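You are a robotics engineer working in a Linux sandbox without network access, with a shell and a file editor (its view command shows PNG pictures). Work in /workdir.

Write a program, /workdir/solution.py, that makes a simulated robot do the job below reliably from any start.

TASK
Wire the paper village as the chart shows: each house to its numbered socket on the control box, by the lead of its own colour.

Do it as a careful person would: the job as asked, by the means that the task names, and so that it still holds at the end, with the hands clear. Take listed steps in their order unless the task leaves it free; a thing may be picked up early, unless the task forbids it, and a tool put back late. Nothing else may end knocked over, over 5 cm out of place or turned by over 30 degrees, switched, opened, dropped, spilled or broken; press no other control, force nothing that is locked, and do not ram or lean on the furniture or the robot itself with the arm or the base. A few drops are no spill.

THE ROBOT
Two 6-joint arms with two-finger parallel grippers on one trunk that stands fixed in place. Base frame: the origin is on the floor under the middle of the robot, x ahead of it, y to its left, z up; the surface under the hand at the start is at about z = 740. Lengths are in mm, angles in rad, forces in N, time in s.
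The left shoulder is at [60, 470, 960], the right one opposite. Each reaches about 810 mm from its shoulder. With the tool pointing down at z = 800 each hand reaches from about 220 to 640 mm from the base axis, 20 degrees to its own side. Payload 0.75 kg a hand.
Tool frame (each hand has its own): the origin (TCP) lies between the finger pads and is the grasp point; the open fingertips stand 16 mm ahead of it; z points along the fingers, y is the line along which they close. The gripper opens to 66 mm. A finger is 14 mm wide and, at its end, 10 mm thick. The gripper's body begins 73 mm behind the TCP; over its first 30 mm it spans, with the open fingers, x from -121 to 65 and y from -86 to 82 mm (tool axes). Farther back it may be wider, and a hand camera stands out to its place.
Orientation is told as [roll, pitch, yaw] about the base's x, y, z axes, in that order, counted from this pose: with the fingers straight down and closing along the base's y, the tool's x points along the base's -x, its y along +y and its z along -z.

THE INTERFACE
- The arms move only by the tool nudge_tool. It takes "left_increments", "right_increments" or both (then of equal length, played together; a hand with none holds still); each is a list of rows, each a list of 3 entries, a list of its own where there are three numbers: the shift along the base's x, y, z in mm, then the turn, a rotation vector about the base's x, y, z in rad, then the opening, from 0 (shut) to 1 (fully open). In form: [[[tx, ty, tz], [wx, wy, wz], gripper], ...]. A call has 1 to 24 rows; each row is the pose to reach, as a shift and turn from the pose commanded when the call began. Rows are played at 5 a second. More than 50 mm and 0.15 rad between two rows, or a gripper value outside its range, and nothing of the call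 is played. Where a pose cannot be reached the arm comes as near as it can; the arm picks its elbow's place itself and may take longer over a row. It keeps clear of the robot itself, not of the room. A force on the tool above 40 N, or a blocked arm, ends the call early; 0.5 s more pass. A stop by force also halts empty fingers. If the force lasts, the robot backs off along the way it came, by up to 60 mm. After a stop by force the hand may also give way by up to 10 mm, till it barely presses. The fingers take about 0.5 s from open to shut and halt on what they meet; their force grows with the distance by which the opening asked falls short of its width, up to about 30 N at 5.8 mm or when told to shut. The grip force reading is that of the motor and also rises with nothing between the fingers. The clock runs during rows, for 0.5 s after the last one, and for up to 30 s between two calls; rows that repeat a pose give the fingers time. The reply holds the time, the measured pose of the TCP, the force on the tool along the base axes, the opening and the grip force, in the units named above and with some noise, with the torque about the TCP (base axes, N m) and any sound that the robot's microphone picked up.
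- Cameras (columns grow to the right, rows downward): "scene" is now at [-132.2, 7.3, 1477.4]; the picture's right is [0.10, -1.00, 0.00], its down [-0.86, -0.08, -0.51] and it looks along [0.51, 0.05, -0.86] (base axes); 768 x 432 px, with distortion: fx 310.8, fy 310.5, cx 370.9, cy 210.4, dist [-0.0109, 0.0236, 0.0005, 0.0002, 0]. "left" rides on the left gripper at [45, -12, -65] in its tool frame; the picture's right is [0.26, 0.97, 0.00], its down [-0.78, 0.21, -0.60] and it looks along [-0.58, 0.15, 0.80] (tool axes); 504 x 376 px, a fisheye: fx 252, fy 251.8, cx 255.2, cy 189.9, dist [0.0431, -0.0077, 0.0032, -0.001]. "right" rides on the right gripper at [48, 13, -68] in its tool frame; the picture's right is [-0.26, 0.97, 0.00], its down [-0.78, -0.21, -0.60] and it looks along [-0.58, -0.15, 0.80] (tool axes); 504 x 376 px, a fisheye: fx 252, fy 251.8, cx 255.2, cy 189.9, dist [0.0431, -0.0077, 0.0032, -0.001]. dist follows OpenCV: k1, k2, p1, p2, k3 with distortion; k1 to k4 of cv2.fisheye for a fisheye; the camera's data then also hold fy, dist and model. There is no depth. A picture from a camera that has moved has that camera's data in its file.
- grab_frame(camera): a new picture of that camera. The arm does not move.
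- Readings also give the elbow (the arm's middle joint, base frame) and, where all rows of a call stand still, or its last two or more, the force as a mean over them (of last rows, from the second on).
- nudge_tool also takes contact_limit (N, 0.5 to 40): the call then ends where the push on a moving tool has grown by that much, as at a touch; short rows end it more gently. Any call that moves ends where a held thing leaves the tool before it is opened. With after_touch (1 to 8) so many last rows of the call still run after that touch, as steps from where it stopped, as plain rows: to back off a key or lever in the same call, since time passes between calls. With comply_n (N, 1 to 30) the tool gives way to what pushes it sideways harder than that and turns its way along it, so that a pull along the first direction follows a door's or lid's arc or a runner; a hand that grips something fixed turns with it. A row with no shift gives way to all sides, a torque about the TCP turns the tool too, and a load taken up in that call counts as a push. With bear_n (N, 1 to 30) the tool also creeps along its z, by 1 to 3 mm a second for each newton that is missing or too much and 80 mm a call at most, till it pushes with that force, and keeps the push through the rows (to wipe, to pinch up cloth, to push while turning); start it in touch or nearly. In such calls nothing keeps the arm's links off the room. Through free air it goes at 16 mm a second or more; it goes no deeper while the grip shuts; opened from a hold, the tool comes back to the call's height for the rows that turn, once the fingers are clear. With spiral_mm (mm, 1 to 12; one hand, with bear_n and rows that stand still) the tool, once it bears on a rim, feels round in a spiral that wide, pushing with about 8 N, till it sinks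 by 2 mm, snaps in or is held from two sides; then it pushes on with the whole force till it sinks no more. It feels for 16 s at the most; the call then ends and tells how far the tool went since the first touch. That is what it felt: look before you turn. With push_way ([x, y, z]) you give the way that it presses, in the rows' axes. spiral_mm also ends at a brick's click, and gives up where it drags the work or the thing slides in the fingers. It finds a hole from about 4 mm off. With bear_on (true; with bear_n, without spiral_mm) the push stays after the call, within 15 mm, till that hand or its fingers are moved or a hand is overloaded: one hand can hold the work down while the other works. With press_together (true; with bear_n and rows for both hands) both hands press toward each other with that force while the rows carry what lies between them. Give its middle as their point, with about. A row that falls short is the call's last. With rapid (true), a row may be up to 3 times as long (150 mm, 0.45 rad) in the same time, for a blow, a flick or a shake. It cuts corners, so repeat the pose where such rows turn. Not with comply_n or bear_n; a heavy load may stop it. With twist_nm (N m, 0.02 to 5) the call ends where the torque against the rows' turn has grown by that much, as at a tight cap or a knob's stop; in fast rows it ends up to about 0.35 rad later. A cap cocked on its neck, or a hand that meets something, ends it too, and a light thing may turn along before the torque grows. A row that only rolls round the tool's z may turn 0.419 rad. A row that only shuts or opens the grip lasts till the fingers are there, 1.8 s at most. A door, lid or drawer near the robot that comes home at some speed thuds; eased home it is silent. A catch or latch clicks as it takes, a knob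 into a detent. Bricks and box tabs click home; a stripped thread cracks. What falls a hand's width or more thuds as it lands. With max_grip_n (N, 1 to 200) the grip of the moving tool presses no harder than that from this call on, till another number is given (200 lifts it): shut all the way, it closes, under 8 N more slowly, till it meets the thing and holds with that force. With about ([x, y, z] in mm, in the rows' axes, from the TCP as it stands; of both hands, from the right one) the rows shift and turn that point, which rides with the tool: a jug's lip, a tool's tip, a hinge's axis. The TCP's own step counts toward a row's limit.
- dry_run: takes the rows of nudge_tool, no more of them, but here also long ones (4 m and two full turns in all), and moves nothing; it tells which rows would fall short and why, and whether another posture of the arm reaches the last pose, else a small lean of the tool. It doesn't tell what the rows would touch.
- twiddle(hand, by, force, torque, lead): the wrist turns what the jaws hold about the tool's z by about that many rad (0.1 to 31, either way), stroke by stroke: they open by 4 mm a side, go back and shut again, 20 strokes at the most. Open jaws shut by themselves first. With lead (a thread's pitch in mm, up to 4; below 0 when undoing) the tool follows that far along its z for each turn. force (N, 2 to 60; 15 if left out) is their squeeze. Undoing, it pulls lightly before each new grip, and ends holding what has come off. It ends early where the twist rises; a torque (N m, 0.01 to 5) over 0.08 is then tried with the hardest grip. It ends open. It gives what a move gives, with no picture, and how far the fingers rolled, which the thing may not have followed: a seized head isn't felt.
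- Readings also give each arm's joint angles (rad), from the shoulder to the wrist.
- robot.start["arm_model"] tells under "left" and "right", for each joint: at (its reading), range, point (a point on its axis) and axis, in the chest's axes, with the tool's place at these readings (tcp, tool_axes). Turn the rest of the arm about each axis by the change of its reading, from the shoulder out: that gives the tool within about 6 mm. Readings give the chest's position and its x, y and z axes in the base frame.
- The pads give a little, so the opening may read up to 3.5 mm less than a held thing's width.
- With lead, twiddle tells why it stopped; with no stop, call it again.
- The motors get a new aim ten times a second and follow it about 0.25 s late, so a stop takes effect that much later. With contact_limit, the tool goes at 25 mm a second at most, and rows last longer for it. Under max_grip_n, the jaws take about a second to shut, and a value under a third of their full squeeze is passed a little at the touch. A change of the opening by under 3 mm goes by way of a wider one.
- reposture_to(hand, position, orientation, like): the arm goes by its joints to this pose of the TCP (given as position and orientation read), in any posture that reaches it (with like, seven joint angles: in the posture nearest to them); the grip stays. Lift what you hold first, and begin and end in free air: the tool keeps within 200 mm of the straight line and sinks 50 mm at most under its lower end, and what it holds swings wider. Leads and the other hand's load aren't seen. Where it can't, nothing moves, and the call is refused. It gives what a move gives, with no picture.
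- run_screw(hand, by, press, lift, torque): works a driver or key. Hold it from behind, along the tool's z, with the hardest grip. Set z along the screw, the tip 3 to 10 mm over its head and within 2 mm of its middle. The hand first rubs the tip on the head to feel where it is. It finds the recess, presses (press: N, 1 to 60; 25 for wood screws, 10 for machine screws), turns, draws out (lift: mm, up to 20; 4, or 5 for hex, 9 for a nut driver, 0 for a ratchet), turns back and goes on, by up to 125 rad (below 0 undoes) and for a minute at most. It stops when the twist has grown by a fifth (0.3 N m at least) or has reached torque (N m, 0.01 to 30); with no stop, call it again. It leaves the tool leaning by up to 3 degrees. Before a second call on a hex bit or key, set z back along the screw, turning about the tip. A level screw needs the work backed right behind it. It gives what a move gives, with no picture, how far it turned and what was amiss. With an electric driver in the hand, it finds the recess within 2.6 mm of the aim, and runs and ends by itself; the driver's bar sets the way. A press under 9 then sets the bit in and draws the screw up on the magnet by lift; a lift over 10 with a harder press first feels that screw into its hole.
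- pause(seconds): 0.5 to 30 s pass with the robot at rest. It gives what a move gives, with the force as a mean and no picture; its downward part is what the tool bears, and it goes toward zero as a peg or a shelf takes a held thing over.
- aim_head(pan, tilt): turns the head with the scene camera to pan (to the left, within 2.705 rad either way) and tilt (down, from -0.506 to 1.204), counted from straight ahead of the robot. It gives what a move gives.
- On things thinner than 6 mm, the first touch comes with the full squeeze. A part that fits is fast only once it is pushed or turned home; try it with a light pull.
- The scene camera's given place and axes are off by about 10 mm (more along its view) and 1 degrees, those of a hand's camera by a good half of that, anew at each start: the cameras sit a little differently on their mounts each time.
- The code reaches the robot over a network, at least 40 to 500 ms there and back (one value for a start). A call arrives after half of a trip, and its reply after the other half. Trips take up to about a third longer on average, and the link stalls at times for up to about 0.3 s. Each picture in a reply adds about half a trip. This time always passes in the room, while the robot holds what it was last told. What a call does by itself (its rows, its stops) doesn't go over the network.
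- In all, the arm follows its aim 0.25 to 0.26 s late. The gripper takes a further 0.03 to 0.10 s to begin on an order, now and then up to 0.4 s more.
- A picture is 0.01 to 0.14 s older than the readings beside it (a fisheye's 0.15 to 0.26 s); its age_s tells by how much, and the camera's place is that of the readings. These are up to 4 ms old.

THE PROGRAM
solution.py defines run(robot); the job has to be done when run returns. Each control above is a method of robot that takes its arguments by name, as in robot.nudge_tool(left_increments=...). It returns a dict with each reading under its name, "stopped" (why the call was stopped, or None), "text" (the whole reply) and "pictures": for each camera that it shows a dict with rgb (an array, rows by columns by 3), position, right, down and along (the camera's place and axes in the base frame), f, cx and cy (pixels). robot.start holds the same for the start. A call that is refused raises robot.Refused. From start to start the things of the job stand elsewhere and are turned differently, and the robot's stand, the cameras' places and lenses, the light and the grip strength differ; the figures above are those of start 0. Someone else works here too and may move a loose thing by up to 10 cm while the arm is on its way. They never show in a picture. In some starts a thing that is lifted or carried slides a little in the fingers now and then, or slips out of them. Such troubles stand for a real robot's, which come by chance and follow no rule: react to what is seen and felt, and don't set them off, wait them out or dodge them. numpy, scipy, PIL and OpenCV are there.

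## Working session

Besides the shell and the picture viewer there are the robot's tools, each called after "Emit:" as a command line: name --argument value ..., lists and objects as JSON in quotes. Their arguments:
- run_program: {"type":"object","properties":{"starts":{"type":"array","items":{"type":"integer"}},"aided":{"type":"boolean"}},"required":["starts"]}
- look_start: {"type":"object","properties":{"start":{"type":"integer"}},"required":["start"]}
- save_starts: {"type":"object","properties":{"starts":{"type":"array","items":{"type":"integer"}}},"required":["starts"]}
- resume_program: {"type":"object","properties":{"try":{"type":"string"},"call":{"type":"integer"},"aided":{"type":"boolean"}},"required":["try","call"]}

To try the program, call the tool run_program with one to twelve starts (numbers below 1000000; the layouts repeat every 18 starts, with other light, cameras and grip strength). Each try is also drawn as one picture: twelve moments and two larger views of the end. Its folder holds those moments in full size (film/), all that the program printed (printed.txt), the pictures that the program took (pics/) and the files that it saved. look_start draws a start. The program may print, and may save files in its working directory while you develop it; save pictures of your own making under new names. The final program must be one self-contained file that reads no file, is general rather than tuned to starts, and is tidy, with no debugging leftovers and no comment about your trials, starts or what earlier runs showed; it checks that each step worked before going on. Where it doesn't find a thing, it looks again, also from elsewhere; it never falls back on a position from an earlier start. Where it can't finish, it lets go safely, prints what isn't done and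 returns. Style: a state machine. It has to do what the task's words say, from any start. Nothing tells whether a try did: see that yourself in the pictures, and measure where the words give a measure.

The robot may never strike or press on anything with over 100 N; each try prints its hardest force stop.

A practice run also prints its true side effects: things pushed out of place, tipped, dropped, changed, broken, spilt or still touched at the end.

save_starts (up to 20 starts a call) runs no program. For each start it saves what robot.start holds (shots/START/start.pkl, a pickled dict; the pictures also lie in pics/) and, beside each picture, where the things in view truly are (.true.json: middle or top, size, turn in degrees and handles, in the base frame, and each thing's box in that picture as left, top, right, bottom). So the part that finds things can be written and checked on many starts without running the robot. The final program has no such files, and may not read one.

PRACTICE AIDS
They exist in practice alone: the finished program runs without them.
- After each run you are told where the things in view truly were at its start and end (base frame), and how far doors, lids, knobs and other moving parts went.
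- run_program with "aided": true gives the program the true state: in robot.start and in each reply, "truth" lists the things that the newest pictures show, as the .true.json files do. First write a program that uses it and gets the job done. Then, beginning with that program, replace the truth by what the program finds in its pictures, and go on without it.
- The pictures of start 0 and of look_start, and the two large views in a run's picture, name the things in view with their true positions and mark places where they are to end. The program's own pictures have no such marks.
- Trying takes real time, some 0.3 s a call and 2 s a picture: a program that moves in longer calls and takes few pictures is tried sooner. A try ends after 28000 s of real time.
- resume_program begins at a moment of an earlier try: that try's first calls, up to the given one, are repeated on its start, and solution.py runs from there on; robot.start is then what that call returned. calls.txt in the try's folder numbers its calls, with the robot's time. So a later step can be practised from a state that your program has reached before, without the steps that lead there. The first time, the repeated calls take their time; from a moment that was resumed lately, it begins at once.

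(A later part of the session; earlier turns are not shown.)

View /workdir/runs/016_start9/film.png

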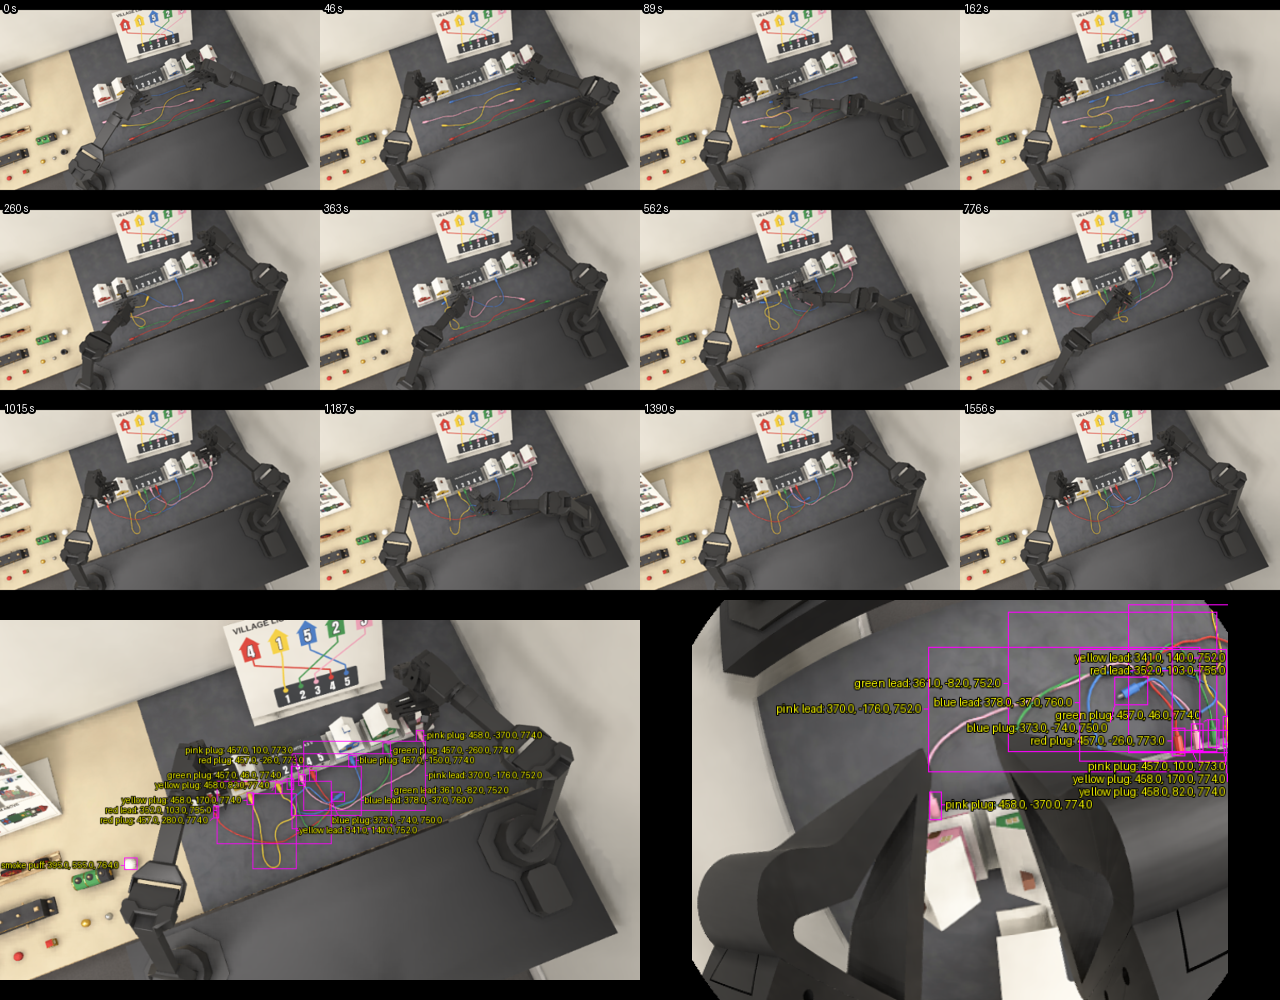

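```bash
cd /workdir/dev; cat build.sh; wc -l parts/*; cat parts/p1*.py parts/p2*.py parts/p3*.py
```

```text
#!/bin/sh
cd /workdir/dev; cat parts/p*.py > /workdir/solution.py
[ "$1" = final ] || cat trace.py >> /workdir/solution.py
python -m py_compile /workdir/solution.py
  132 parts/p1_base.py
   98 parts/p2_arm.py
  118 parts/p3_see.py
   99 parts/p4_cal.py
  160 parts/p5_plug.py
   46 parts/p6_chart.py
  137 parts/p7_room.py
  351 parts/p8_job.py
 1141 total
import re
from collections import Counter
from functools import cached_property
from itertools import combinations, product

import cv2
import numpy as np
from scipy import ndimage
from scipy.optimize import least_squares, linear_sum_assignment
from scipy.spatial.transform import Rotation

SIDES = ("left", "right")
UP = np.array([0.0, 0.0, 1.0])
FINGERS_DOWN = np.diag([-1.0, 1.0, -1.0])
JOINTS = [0, 1, 3, 4, 5, 6]
GRASP = np.array([0.0, 0.0, 11.0])


# ---------------------------------------------------------------- geometry

def unit(v):
    return v / np.linalg.norm(v, axis=-1, keepdims=True)


def turn(vector):
    return Rotation.from_rotvec(vector).as_matrix()


def turn_about(axis, angles):
    return turn(np.multiply.outer(angles, axis))


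def apply(matrix, vector):
    return (matrix @ vector[..., None])[..., 0]


def transposed(matrix):
    return np.swapaxes(matrix, -1, -2)


def wrap(angle):
    return (angle + np.pi) % (2 * np.pi) - np.pi


def angle_about(axis, a, b):
    return np.arctan2(np.cross(a, b) @ axis, (a * b).sum(-1) - (a @ axis) * (b @ axis))


def heading(yaw):
    return np.stack([np.cos(yaw), np.sin(yaw), np.zeros_like(yaw)], -1)


def frame_of(pose):
    """TCP and tool axes of a pose.

    A pose is [x, y, z, yaw, lean, roll]: the point between the fingertips that a plug's axis runs through, the
    heading of that axis, the lean of the fingers toward the pin, and their roll about the axis.
    """
    pose = np.asarray(pose, float)
    axes = Rotation.from_euler("ZXY", pose[..., [3, 5, 4]] * [1, 1, -1]).as_matrix() @ FINGERS_DOWN
    return pose[..., :3] - axes @ GRASP, axes


def pose_of(tcp, axes):
    yaw, roll, pitch = Rotation.from_matrix(axes @ FINGERS_DOWN).as_euler("ZXY")
    return np.r_[tcp + axes @ GRASP, yaw, -pitch, roll]


def shifted(pose, shift):
    return pose + np.r_[shift, 0.0, 0.0, 0.0]


class Chain:
    """Kinematics of one arm, for one posture or for many at once."""

    def __init__(self, model, chest):
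        self.at = np.array(model["at"])[JOINTS]
        self.range = np.array(model["range"])[JOINTS]
        self.points = np.array(model["point"])[JOINTS] + chest
        self.axes = unit(np.array(model["axis"])[JOINTS])
        self.tcp = np.array(model["tcp"]) + chest
        self.tool = Rotation.from_matrix(np.array(model["tool_axes"]).T).as_matrix()

    def forward(self, joints):
        rotation, shift = np.eye(3), np.zeros(3)
        for j, (point, axis) in enumerate(zip(self.points, self.axes)):
            step = turn_about(axis, joints[..., j] - self.at[j])
            shift = shift + apply(rotation, point - step @ point)
            rotation = rotation @ step
        return rotation @ self.tcp + shift, rotation @ self.tool

    def inverse(self, tcp, tool):
        """Joint angles with the elbow up and the wrist unflipped, and the reach left over in mm."""
        axis = self.axes
        shoulder, elbow, wrist = self.points[[1, 2, 4]]
        upper, fore = elbow - shoulder, wrist - elbow
        whole = tool @ self.tool.T
        goal = tcp + whole @ (wrist - self.tcp) - shoulder
        span, a, b = np.linalg.norm(goal, axis=-1), np.linalg.norm(upper), np.linalg.norm(fore)
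        bend = angle_about(axis[2], upper, fore)
        d0 = angle_about(axis[0], upper + fore, goal)
        d2 = np.sign(bend) * np.arccos(np.clip((span**2 - a * a - b * b) / (2 * a * b), -1, 1)) - bend
        d1 = angle_about(axis[1], upper + turn_about(axis[2], d2) @ fore, apply(turn_about(axis[0], -d0), goal))
        rest = transposed(turn_about(axis[0], d0) @ turn_about(axis[1], d1) @ turn_about(axis[2], d2)) @ whole
        kink = angle_about(axis[4], axis[3], axis[5])
        d4 = np.sign(kink) * np.arccos(np.clip(rest @ axis[5] @ axis[3], -1, 1)) - kink
        d3 = angle_about(axis[3], turn_about(axis[4], d4) @ axis[5], rest @ axis[5])
        rest = transposed(turn_about(axis[3], d3) @ turn_about(axis[4], d4)) @ rest
        d5 = angle_about(axis[5], axis[4], rest @ axis[4])
        return wrap(self.at + np.stack([d0, d1, d2, d3, d4, d5], -1)), a + b - span


class Lens:
    """A fisheye camera's mapping between rays and pixels."""

    def __init__(self, picture):
        self.focal = np.array([picture["f"], picture["fy"]])
        self.centre = np.array([picture["cx"], picture["cy"]])
        self.series = np.r_[picture["dist"][3::-1], 1.0]

    def pixels(self, rays):
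        radius = np.hypot(rays[..., 0], rays[..., 1]) + 1e-9
        angle = np.arctan2(radius, rays[..., 2])
        scale = angle * np.polyval(self.series, np.minimum(angle, 1.3) ** 2) / radius
        return rays[..., :2] * scale[..., None] * self.focal + self.centre

    def rays(self, pixels):
        plane = (np.asarray(pixels, float) - self.centre) / self.focal
        angle = radius = np.linalg.norm(plane, axis=-1, keepdims=True) + 1e-9
        for _ in range(6):
            angle = radius / np.polyval(self.series, angle**2)
        return np.concatenate([plane / radius * np.sin(angle), np.cos(angle)], -1)


# ---------------------------------------------------------------- the arms

JOINT_PLAY = np.array([5.5, 11.5, 7.0, 2.0, 2.5, 4.5]) / 1000
SAG = 9.0
FULL_OPENING = 66.0


def picture_frame(picture):
    axes = np.array([picture["right"], picture["down"], picture["along"]], float).T
    return np.array(picture["position"], float), Rotation.from_matrix(axes).as_matrix()


def route(poses, step):
    """Poses along straight lines through the given ones, a row apart."""
    path = []
    for a, b in zip(poses, poses[1:]):
        count = int(np.ceil(max(np.linalg.norm((b - a)[:3]) / step, np.abs(b - a)[3:].sum() / 0.11, 1)))
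        path.extend(np.linspace(a, b, count + 1)[1:])


class Arm:
    """One arm: its readings, and the corrections that lead from them to the true hand and camera."""

    def __init__(self, side, start):
        self.side = side
        self.sign = 1.0 if side == "left" else -1.0
        self.chain = Chain(start["arm_model"][side], np.array(start["chest position"]))
        self.lens = Lens(start["pictures"][side])
        self.errors = np.zeros(12)
        self.fingers = None
        self.sightings = []
        self.white = np.ones(3)
        self.lag = np.zeros(6)
        self.opening = FULL_OPENING
        self.read(start)
        tcp, tool = self.chain.forward(self.joints)
        place, axes = picture_frame(start["pictures"][side])
        self.mount_place, self.mount_axes = (place - tcp) @ tool, tool.T @ axes

    def read(self, reply):
        tool = Rotation.from_euler("xyz", reply[self.side + "_orientation"]).as_matrix() @ FINGERS_DOWN
        self.joints = self.chain.inverse(np.array(reply[self.side + "_position"]), tool)[0]
        self.width = reply[self.side + "_gripper_width"]

    def joints_of_picture(self, picture):
        place, axes = picture_frame(picture)
        tool = axes @ self.mount_axes.T
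        return self.chain.inverse(place - tool @ self.mount_place, tool)[0]

    def mount(self, errors):
        """The camera's place and axes in the tool frame. Errors are six joint offsets, a shift and a turn."""
        return self.mount_place + errors[6:9], turn(errors[9:12]) @ self.mount_axes

    def camera(self, joints, errors):
        tcp, tool = self.chain.forward(joints + errors[:6])
        place, axes = self.mount(errors)
        return tcp + tool @ place, tool @ axes

    def unwound(self, pose):
        """The pose with the heading that lies within the travel of the last joint."""
        joints = self.solve(pose)[0]
        near = self.sign * (joints[5] - joints[0])
        return np.r_[pose[:3], near + wrap(pose[3] - near), pose[4:]]

    def frame(self):
        return self.chain.forward(self.joints + self.errors[:6])

    def pose(self):
        return self.unwound(pose_of(*self.frame()))

    def solve(self, poses):
        """Joint readings for true poses, and the reach left over."""
        joints, spare = self.chain.inverse(*frame_of(poses))
        return joints - self.errors[:6], spare

    def reaches(self, poses):
        joints, spare = self.solve(poses)
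        within = (joints > self.chain.range[:, 0] + 0.06) & (joints < self.chain.range[:, 1] - 0.06)
        return within.all(-1) & (joints[..., 4] > 0.25) & (spare > 12)

    def note_stop(self):
        """A stop makes the measured pose the commanded one, from which the arm would sag."""
        self.lag = self.solve(shifted(self.pose(), -SAG * UP))[0] - self.joints

    def rows(self, path):
        """Rows along the path; each joint is led by the play that its friction takes up."""
        commands = [self.joints + self.lag]
        before = self.joints
        for joints in self.solve(path)[0]:
            self.lag = np.clip(self.lag + 6 * (joints - before), -JOINT_PLAY, JOINT_PLAY)
            commands.append(joints + self.lag)
            before = joints
        tcp, tool = self.chain.forward(np.array(commands))
        turns = Rotation.from_matrix(tool[1:] @ tool[0].T).as_rotvec()
        return [[(p - tcp[0]).tolist(), w.tolist(), self.opening / FULL_OPENING] for p, w in zip(tcp[1:], turns)]


# ---------------------------------------------------------------- the village, as built
# Its frame has its origin on the table under the middle socket, x into the front and y to the left.

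HOLE_Y = np.array([270.0, 160.0, 72.0, 36.0, 0.0, -36.0, -72.0, -160.0, -270.0, -380.0])
HOLE_Z = 33.0
HOLES = np.column_stack([np.zeros(10), HOLE_Y, np.full(10, HOLE_Z)])
HOUSES = [0, 1, 7, 8, 9]
SOCKETS = [2, 3, 4, 5, 6]
TABLE_Z = 740.0


def from_village(village, points):
    return village[:3] + points @ turn(village[3] * UP).T


def to_village(village, points):
    return (points - village[:3]) @ turn(village[3] * UP)


# ---------------------------------------------------------------- pictures

class View:
    """A picture of a hand camera, placed by the arm's present corrections."""

    def __init__(self, arm, picture):
        self.arm = arm
        self.rgb = np.asarray(picture["rgb"], np.float32)
        self.joints = arm.joints_of_picture(picture)
        self.holes = {}
        self.update()

    @cached_property
    def spots(self):
        return dark_spots(self.rgb)

    @cached_property
    def tints(self):
        return tints_of(self.rgb / self.arm.white)

    def update(self):
        self.place, self.axes = self.arm.camera(self.joints, self.arm.errors)

    def note_holes(self):
        self.arm.sightings += [(self.joints, hole, pixel) for hole, pixel in self.holes.items()]

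    def pixels(self, points):
        return self.arm.lens.pixels((points - self.place) @ self.axes)

    def rays(self, pixels):
        return self.arm.lens.rays(pixels) @ self.axes.T

    def on_plane(self, pixels, point, normal):
        rays = self.rays(pixels)
        return self.place + rays * ((point - self.place) @ normal / (rays @ normal))[..., None]


def disc(radius):
    return cv2.getStructuringElement(cv2.MORPH_ELLIPSE, (2 * radius + 1, 2 * radius + 1))


def dark_spots(rgb):
    """Column, row and long diameter of the round dark spots on a light, grey ground."""
    grey = rgb.mean(2)
    ground = cv2.morphologyEx(grey, cv2.MORPH_CLOSE, disc(12))
    darkness = 1 - grey / (ground + 1)
    labels, _ = ndimage.label((darkness > 0.4) & (ground > 70))
    spots = []
    for number, box in enumerate(ndimage.find_objects(labels), 1):
        top, left = box[0].start - 3, box[1].start - 3
        if min(top, left) < 0 or max(box[0].stop - top, box[1].stop - left) > 30:
            continue
        box = np.s_[top:box[0].stop + 3, left:box[1].stop + 3]
        inside = (labels[box] == number).astype(np.uint8)
        rows, columns = np.nonzero(inside)
        if len(rows) < 4:
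            continue
        small, large = np.sqrt(np.linalg.eigvalsh(np.cov(columns, rows, bias=True)) + 1 / 12)
        rim = cv2.dilate(inside, disc(2)) > cv2.dilate(inside, disc(1))
        around = np.median(rgb[box][rim], axis=0)
        if (large < 2.6 * small and len(rows) > 0.88 * 4 * np.pi * small * large
                and around.min() > 0.6 * around.max() and np.percentile(darkness[box][rim], 85) < 0.36):
            weight = np.clip(darkness[box] - 0.2, 0, 0.35) * cv2.dilate(inside, disc(1))
            row, column = ndimage.center_of_mass(weight)
            spots.append((left + column, top + row, 4 * large))
    return np.array(spots).reshape(-1, 3)


def match_row_of_holes(view):
    """Find the row of holes by its spacing alone. Returns {hole: pixel}, empty unless the match is sure."""
    rays = view.rays(view.spots[:, :2])
    spots = view.spots[rays[:, 2] < -0.15]
    rays = rays[rays[:, 2] < -0.15]
    points = view.on_plane(spots[:, :2], (TABLE_Z + HOLE_Z) * UP, UP)
    lines = set()
    for i, j in combinations(range(len(spots)), 2):
        along = points[j] - points[i]
        members = np.flatnonzero(np.abs(rays @ unit(np.cross(rays[i], rays[j]))) < 0.006)
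        if abs(along[0]) < 0.7 * abs(along[1]) and 6 <= len(members) <= 14:
            lines.add(tuple(members[np.argsort(-points[members, 1])]))
    triples = np.array(list(combinations(range(10), 3)))
    best, best_score = {}, 5.0
    for line in map(np.array, lines):
        seen = (points[line] - points[line].mean(0)) @ unit(points[line[0]] - points[line[-1]])
        for three in map(list, combinations(range(len(line)), 3)):
            model = HOLE_Y[triples]
            system = np.stack([model, np.ones_like(model), -model * seen[three]], -1)
            a, b, c = np.linalg.solve(system, np.broadcast_to(seen[three], model.shape)[..., None]).transpose(1, 0, 2)
            scale = (a - b * c) / (1 + c * HOLE_Y) ** 2
            gaps = np.abs(((a * HOLE_Y + b) / (1 + c * HOLE_Y))[..., None] - seen)
            fits = np.clip(1 - (gaps.min(2) / 5) ** 2, 0, 1) * (scale > 0.6) * (scale < 1.7)
            scores = fits.sum(1) - 500 * np.abs(c[:, 0])
            k = scores.argmax()
            if scores[k] > best_score:
                best_score = scores[k]
                best = {hole: spots[line[gaps[k, hole].argmin()], :2] for hole in np.flatnonzero(fits[k])}
    return best
```

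```bash
cd /workdir/dev; cat parts/p4*.py parts/p5*.py parts/p6*.py
```

```text
# ---------------------------------------------------------------- calibration

ERROR_SPREAD = np.array([0.01, 0.008, 0.01, 0.03, 0.025, 0.04, 6.0, 4.0, 8.0, 0.007, 0.007, 0.007])
FINGER_EDGES = np.array([[[-19.5, 38.6, -31.0], [-3.0, 34.0, 14.0]],
                         [[0.3, 33.7, 17.0], [5.3, 33.7, 17.0]],
                         [[8.1, 37.6, 14.0], [15.0, 51.3, -19.0]]])


def sample(image, pixels):
    return ndimage.map_coordinates(image, [pixels[..., 1], pixels[..., 0]], order=1, mode="nearest")


def grid(*axes):
    return np.stack(np.meshgrid(*axes, indexing="ij"), -1).reshape(-1, len(axes))


def find_fingers(arm, views):
    """The outline of the open fingers: its points in the tool frame, their pixels and the outline's normals."""
    grey = np.max([view.rgb.mean(2) for view in views if view.arm is arm], axis=0)
    edges = np.concatenate([FINGER_EDGES, FINGER_EDGES[:, ::-1] * [1, -1, 1]])
    points = np.linspace(edges[:, 0], edges[:, 1], 8, axis=1)

    def pixels(shift):
        return arm.lens.pixels((points - arm.mount_place - shift) @ arm.mount_axes)

    normals = unit(np.gradient(pixels(0), axis=1))[..., ::-1] * [1, -1]
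    shifts = grid(*[np.arange(-28.0, 29.0, 2.0)] * 3)
    tried = pixels(shifts[:, None, None])
    coarse = np.log(ndimage.gaussian_filter(grey, 2) + 10)
    contrast = np.minimum(sample(coarse, tried + 4 * normals) - sample(coarse, tried - 4 * normals), 1.0)
    near = tried[contrast.mean((1, 2)).argmax()] + np.linspace(-6, 6, 61)[:, None, None, None] * normals
    fine = ndimage.gaussian_filter(grey, 0.7)
    inner, outer = sample(fine, near - normals), sample(fine, near + normals)
    best = ((outer - inner) / (outer + inner + 100) / (inner + 20)).argmax(0)
    found = np.take_along_axis(near, best[None, ..., None], 0)[0]
    return points.reshape(-1, 3), found.reshape(-1, 2), normals.reshape(-1, 2)


def match_holes(view, village, gate):
    """Pair the dark spots with the holes that are expected within gate pixels of them."""
    holes = from_village(village, HOLES)
    expected = view.pixels(holes)
    size = 7 * view.arm.lens.focal[0] / np.linalg.norm(holes - view.place, axis=1)
    offsets = view.spots[:, :2] - expected[:, None]
    alike = (np.abs(np.log(view.spots[:, 2] / size[:, None])) < 0.4) & (np.linalg.norm(offsets, axis=2) < gate)
    best, best_score = {}, 0.0
    for shift in offsets[alike]:
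        gaps = np.where(alike, np.linalg.norm(offsets - shift, axis=2), np.inf)
        fits = np.clip(1 - gaps.min(1) / (4 + 0.4 * gate), 0, 1)
        score = fits.sum() - np.linalg.norm(shift) / gate
        if score > best_score:
            best_score = score
            best = {hole: view.spots[gaps[hole].argmin(), :2] for hole in np.flatnonzero(fits)}
    return best


def adjust(arms, village):
    """Fit the village's place and the arms' errors to the holes and the fingers seen. Returns the village."""
    sightings = [[np.array(column) for column in zip(*arm.sightings)] for arm in arms]

    def misfit(values):
        parts = [[(values[2] - TABLE_Z) / 0.2]]
        for arm, errors, seen in zip(arms, values[4:].reshape(-1, 12), sightings):
            points, pixels, normals = arm.fingers
            place, axes = arm.mount(errors)
            parts.append(((arm.lens.pixels((points - place) @ axes) - pixels) * normals).sum(1) / 0.6)
            parts.append(errors / ERROR_SPREAD)
            if seen:
                joints, holes, pixels = seen
                place, axes = arm.camera(joints, errors)
                rays = apply(transposed(axes), from_village(values[:4], HOLES[holes]) - place)
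                parts.append((arm.lens.pixels(rays) - pixels).ravel() / 0.4)
        return np.concatenate(parts)

    values = np.concatenate([village] + [arm.errors for arm in arms])
    scale = np.concatenate([[5, 5, 5, 0.02]] + [ERROR_SPREAD] * len(arms))
    values = least_squares(misfit, values, loss="soft_l1", f_scale=2.0, x_scale=scale, ftol=1e-4).x
    for arm, errors in zip(arms, values[4:].reshape(-1, 12)):
        arm.errors = errors
    return values[:4]


def calibrate(arms, views, village):
    """Match the holes in these pictures ever more tightly, and fit everything to them. Returns the village."""
    for arm in arms:
        arm.fingers = find_fingers(arm, views)
    for gate in (None, 40, 20, 8):
        for arm in arms:
            arm.sightings = []
        for view in views:
            if gate:
                view.holes = match_holes(view, village, gate)
            view.note_holes()
        village = adjust(arms, village)
        for view in views:
            view.update()
    return village


# ---------------------------------------------------------------- colours and plugs

# hue and its tolerance in degrees, the chroma that counts in full, and the range of saturation
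COLOURS = {"red": (3, 16, 100, 0.3, 1.2), "yellow": (49, 20, 110, 0.3, 1.2), "green": (130, 35, 55, 0.1, 1.2),
           "blue": (217, 25, 90, 0.2, 1.2), "pink": (-27, 24, 45, 0.0, 0.55)}
PLUG_RADIUS = 6.4
PLUG_HALF = 12.0
PIN = 10.0
LYING_Z = TABLE_Z + 6.3


def tints_of(rgb):
    """For each lead's colour, how fully each pixel has it."""
    hue, saturation, value = cv2.split(cv2.cvtColor(np.float32(rgb), cv2.COLOR_RGB2HSV))
    tints = {}
    for name, (middle, tolerance, full, low, high) in COLOURS.items():
        weight = np.exp(-(((hue - middle + 180) % 360 - 180) / tolerance) ** 4)
        weight *= np.clip(np.minimum(saturation - low, high - saturation) / 0.12, 0, 1)
        tints[name] = np.tanh(1.3 * weight * saturation * value / full)
    return tints


def white_of(views, village):
    """The colour that the white plinths have in these pictures."""
    around = grid([0], [-9, 9], [-6, 0, 6])
    seen = [[np.median(sample(channel, view.pixels(from_village(village, HOLES[hole] + around))))
             for channel in cv2.split(view.rgb)] for view in views for hole in view.holes]
    white = np.median(unit(np.array(seen)), axis=0)
    return white / white.mean()


def climb(score, start, step):
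    """The values near the start that give the highest score, and that score."""
    values, step = np.array(start, float), np.array(step, float)
    moves = grid(*[[0, -1, 1]] * len(values))
    for _ in range(5):
        for _ in range(8):
            scores = score(values + moves * step)
            values = values + moves[scores.argmax()] * step
            if scores.argmax() == 0:
                break
        step = step / 2
    return values, scores.max()


def plug_likeness(view, colour, centres, axes):
    """How well the picture shows a plug of this colour at each centre, with its pin along the axis: 1 at best."""
    centres, axes = centres[:, None], axes[:, None]
    sight = unit(view.place - centres)
    facing = (sight * axes).sum(-1, keepdims=True)
    across = unit(np.cross(axes, sight))
    toward, ahead = np.cross(across, axes), np.cross(sight, across)
    points, normals = [], []
    for side in (-across, across):
        along = np.linspace(-9, 9, 5)[:, None]
        points.append(along * axes + PLUG_RADIUS * side)
        normals.append(np.repeat(side, len(along), axis=1))
    for end, angles in ((1, [30, 50, 70, 90, 110, 130, 150]), (-1, [25, 42, 138, 155])):
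        cos, sin = np.cos(np.radians(angles))[:, None], np.sin(np.radians(angles))[:, None]
        points.append(end * PLUG_HALF * axes + PLUG_RADIUS * (cos * across - end * np.sign(facing) * sin * toward))
        normals.append(unit(np.abs(facing) * cos * across + end * sin * ahead))
    points, normals = centres + np.concatenate(points, 1), np.concatenate(normals, 1)

    def tint(places):
        return sample(view.tints[colour], view.pixels(places))

    edges = [tint(points - width * normals) - tint(points + width * normals) for width in (0.6, 1.5, 3.5)]
    tail = tint(centres - np.array([[16], [20], [24]]) * axes)
    return 0.85 * np.mean(edges, axis=(0, 2)) + 0.15 * tail.mean(1)


class Plug:
    """A plug that lies on the table."""

    def __init__(self, view, colour, near):
        def score(values):
            centres = np.column_stack([values[:, :2], np.full(len(values), LYING_Z)])
            return plug_likeness(view, colour, centres, heading(values[:, 2]))

        guesses = grid(near[0] + np.arange(-8, 9, 4), near[1] + np.arange(-8, 9, 4), np.arange(16) * np.pi / 8)
        values, self.likeness = climb(score, guesses[score(guesses).argmax()], [2, 2, 0.2])
        self.colour = colour
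        self.centre = np.r_[values[:2], LYING_Z]
        self.yaw = wrap(values[2])
        self.distance = np.linalg.norm(self.centre - view.place)


class Table:
    """The strip of table before the village as some pictures show it: the leads on it and their loose plugs."""

    CELL = 1.5
    CORNER = np.array([-340.0, -620.0, LYING_Z - TABLE_Z])
    SHAPE = (222, 740)

    def __init__(self, views, village):
        self.village = village
        cells = grid(*map(np.arange, self.SHAPE), [0]).reshape(*self.SHAPE, 3)
        places = from_village(village, self.CORNER + self.CELL * cells)
        self.leads = {colour: np.zeros(self.SHAPE, bool) for colour in COLOURS}
        found = []
        for view in views:
            pixels = view.pixels(places).astype(np.float32)
            for colour in COLOURS:
                lead = cv2.remap(view.tints[colour], pixels, None, cv2.INTER_LINEAR) > 0.45
                self.leads[colour] |= lead
                thickness = cv2.distanceTransform(lead.astype(np.uint8), cv2.DIST_L2, 0) * self.CELL
                for _ in range(4):
                    cell = np.unravel_index(thickness.argmax(), self.SHAPE)
                    if thickness[cell] > 4.6:
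                        found.append(Plug(view, colour, places[cell]))
                        thickness[np.linalg.norm(places - places[cell], axis=-1) < 16] = 0
        self.plugs = []
        for plug in sorted(found, key=lambda plug: plug.distance / 2000 - plug.likeness):
            same = [other for other in self.plugs if other.colour == plug.colour]
            if plug.likeness > 0.47 and all(np.linalg.norm(other.centre - plug.centre) > 20 for other in same):
                self.plugs.append(plug)

    def room_at(self, colour, points):
        """The distance from these points to the nearest lead of another colour."""
        others = np.any([lead for name, lead in self.leads.items() if name != colour], axis=0)
        room = cv2.distanceTransform((~others).astype(np.uint8), cv2.DIST_L2, 3) * self.CELL
        return sample(room, (to_village(self.village, points) - self.CORNER)[..., 1::-1] / self.CELL)


class Hold:
    """How a plug lies in the fingers: its centre in the tool frame and the fingers' lean toward its pin."""

    def __init__(self, view, colour, lean):
        tcp, tool = view.arm.chain.forward(view.joints + view.arm.errors[:6])
        spread = np.array([10.0, 1.0, 1.5, 0.12])

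        def place(values):
            leans = lean + values[:, 3]
            axes = np.column_stack([-np.cos(leans), np.zeros(len(leans)), np.sin(leans)])
            across = np.array([0.0, 1.0, 0.0])
            return GRASP + values[:, :1] * axes + values[:, 1:2] * across + values[:, 2:3] * np.cross(axes, across), axes

        def score(values):
            centres, axes = place(values)
            likeness = plug_likeness(view, colour, tcp + centres @ tool.T, axes @ tool.T)
            return likeness - 0.005 * ((values / spread) ** 2).sum(1)

        guesses = grid(np.arange(-14, 17, 2), [0], [-3, 0, 3], np.radians(np.arange(-24, 25, 8)))
        self.offsets, self.likeness = climb(score, guesses[score(guesses).argmax()], [1, 0.5, 1, 0.06])
        self.centre = place(self.offsets[None])[0][0]
        self.lean = lean + self.offsets[3]

    def is_sound(self):
        return self.likeness > 0.35 and -4 < self.offsets[0] < 11 and abs(self.offsets[3]) < np.radians(14)


def seat_of(view, village, hole, colour):
    """How much a plug of this colour shows in the hole, and by how many mm it stands out from its seat."""
    gaps = np.arange(-4.0, 12.0, 0.5)
    tried = grid(-PLUG_HALF - gaps, [-1, 0, 1], [0])
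    likeness = plug_likeness(view, colour, from_village(village, HOLES[hole] + tried),
                             heading(np.full(len(tried), village[3])))
    return likeness.max(), -PLUG_HALF - tried[likeness.argmax(), 0]


# ---------------------------------------------------------------- what goes where

def house_colours(views, village):
    """The colour of each house from left to right, or None where one doesn't show clearly."""
    front = np.vstack([grid([0], np.linspace(-35, 35, 8), [16]), grid([15], np.linspace(-30, 30, 8), [30])])
    scores = np.zeros((len(HOUSES), len(COLOURS)))
    for view in views:
        for row, hole in enumerate(HOUSES):
            if hole in view.holes:
                pixels = view.pixels(from_village(village, HOLES[hole] + front))
                scores[row] += [sample(tint, pixels).mean() for tint in view.tints.values()]
    rows, columns = linear_sum_assignment(scores, maximize=True)
    if scores[rows, columns].min() < 0.25 or (scores.argmax(1) != columns).any():
        return None
    return [list(COLOURS)[column] for column in columns]


def chart_colours(view, village):
    """The colours of the chart's lines where they end on its dark strip, over 1 to 5, or None where hidden."""
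    grey = view.rgb.max(2)
    ring = np.linspace(0, 2 * np.pi, 16, endpoint=False)
    ring = np.column_stack([np.cos(ring), np.sin(ring)])
    behind = from_village(village, np.array([250.0, 0.0, 0.0]))
    dots = []
    for colour, tint in view.tints.items():
        radius = cv2.distanceTransform((tint > 0.45).astype(np.uint8), cv2.DIST_L2, 0)
        labels, count = ndimage.label((radius == cv2.dilate(radius, disc(5))) & (radius > 2.1) & (radius < 8))
        found = []
        for row, column in ndimage.center_of_mass(radius, labels, range(1, count + 1)):
            pixel = np.array([column, row])
            around = pixel + (sample(radius, pixel[None]) + 3) * ring
            place = view.on_plane(pixel, behind, heading(village[3]))
            plain = sample(tint, around) < 0.3
            dark = plain & (sample(grey, around) < 0.6 * np.percentile(sample(grey, pixel + 14 * ring), 90))
            if place[2] > TABLE_Z + 50 and plain.mean() > 0.7 and dark.mean() > 0.3:
                found.append((-dark.mean(), place[1], place[2], colour))
        dots.append([dot[1:] for dot in sorted(found)[:4]])
    for row in product(*dots):
        row = sorted(row, reverse=True)
        steps = np.diff([dot[:2] for dot in row], axis=0)
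        across, down = np.abs(steps.mean(0))
        if 25 < across < 80 and down < 0.3 * across and np.abs(steps - steps.mean(0)).max() < 0.2 * across:
            return [dot[2] for dot in row]
    return None
```

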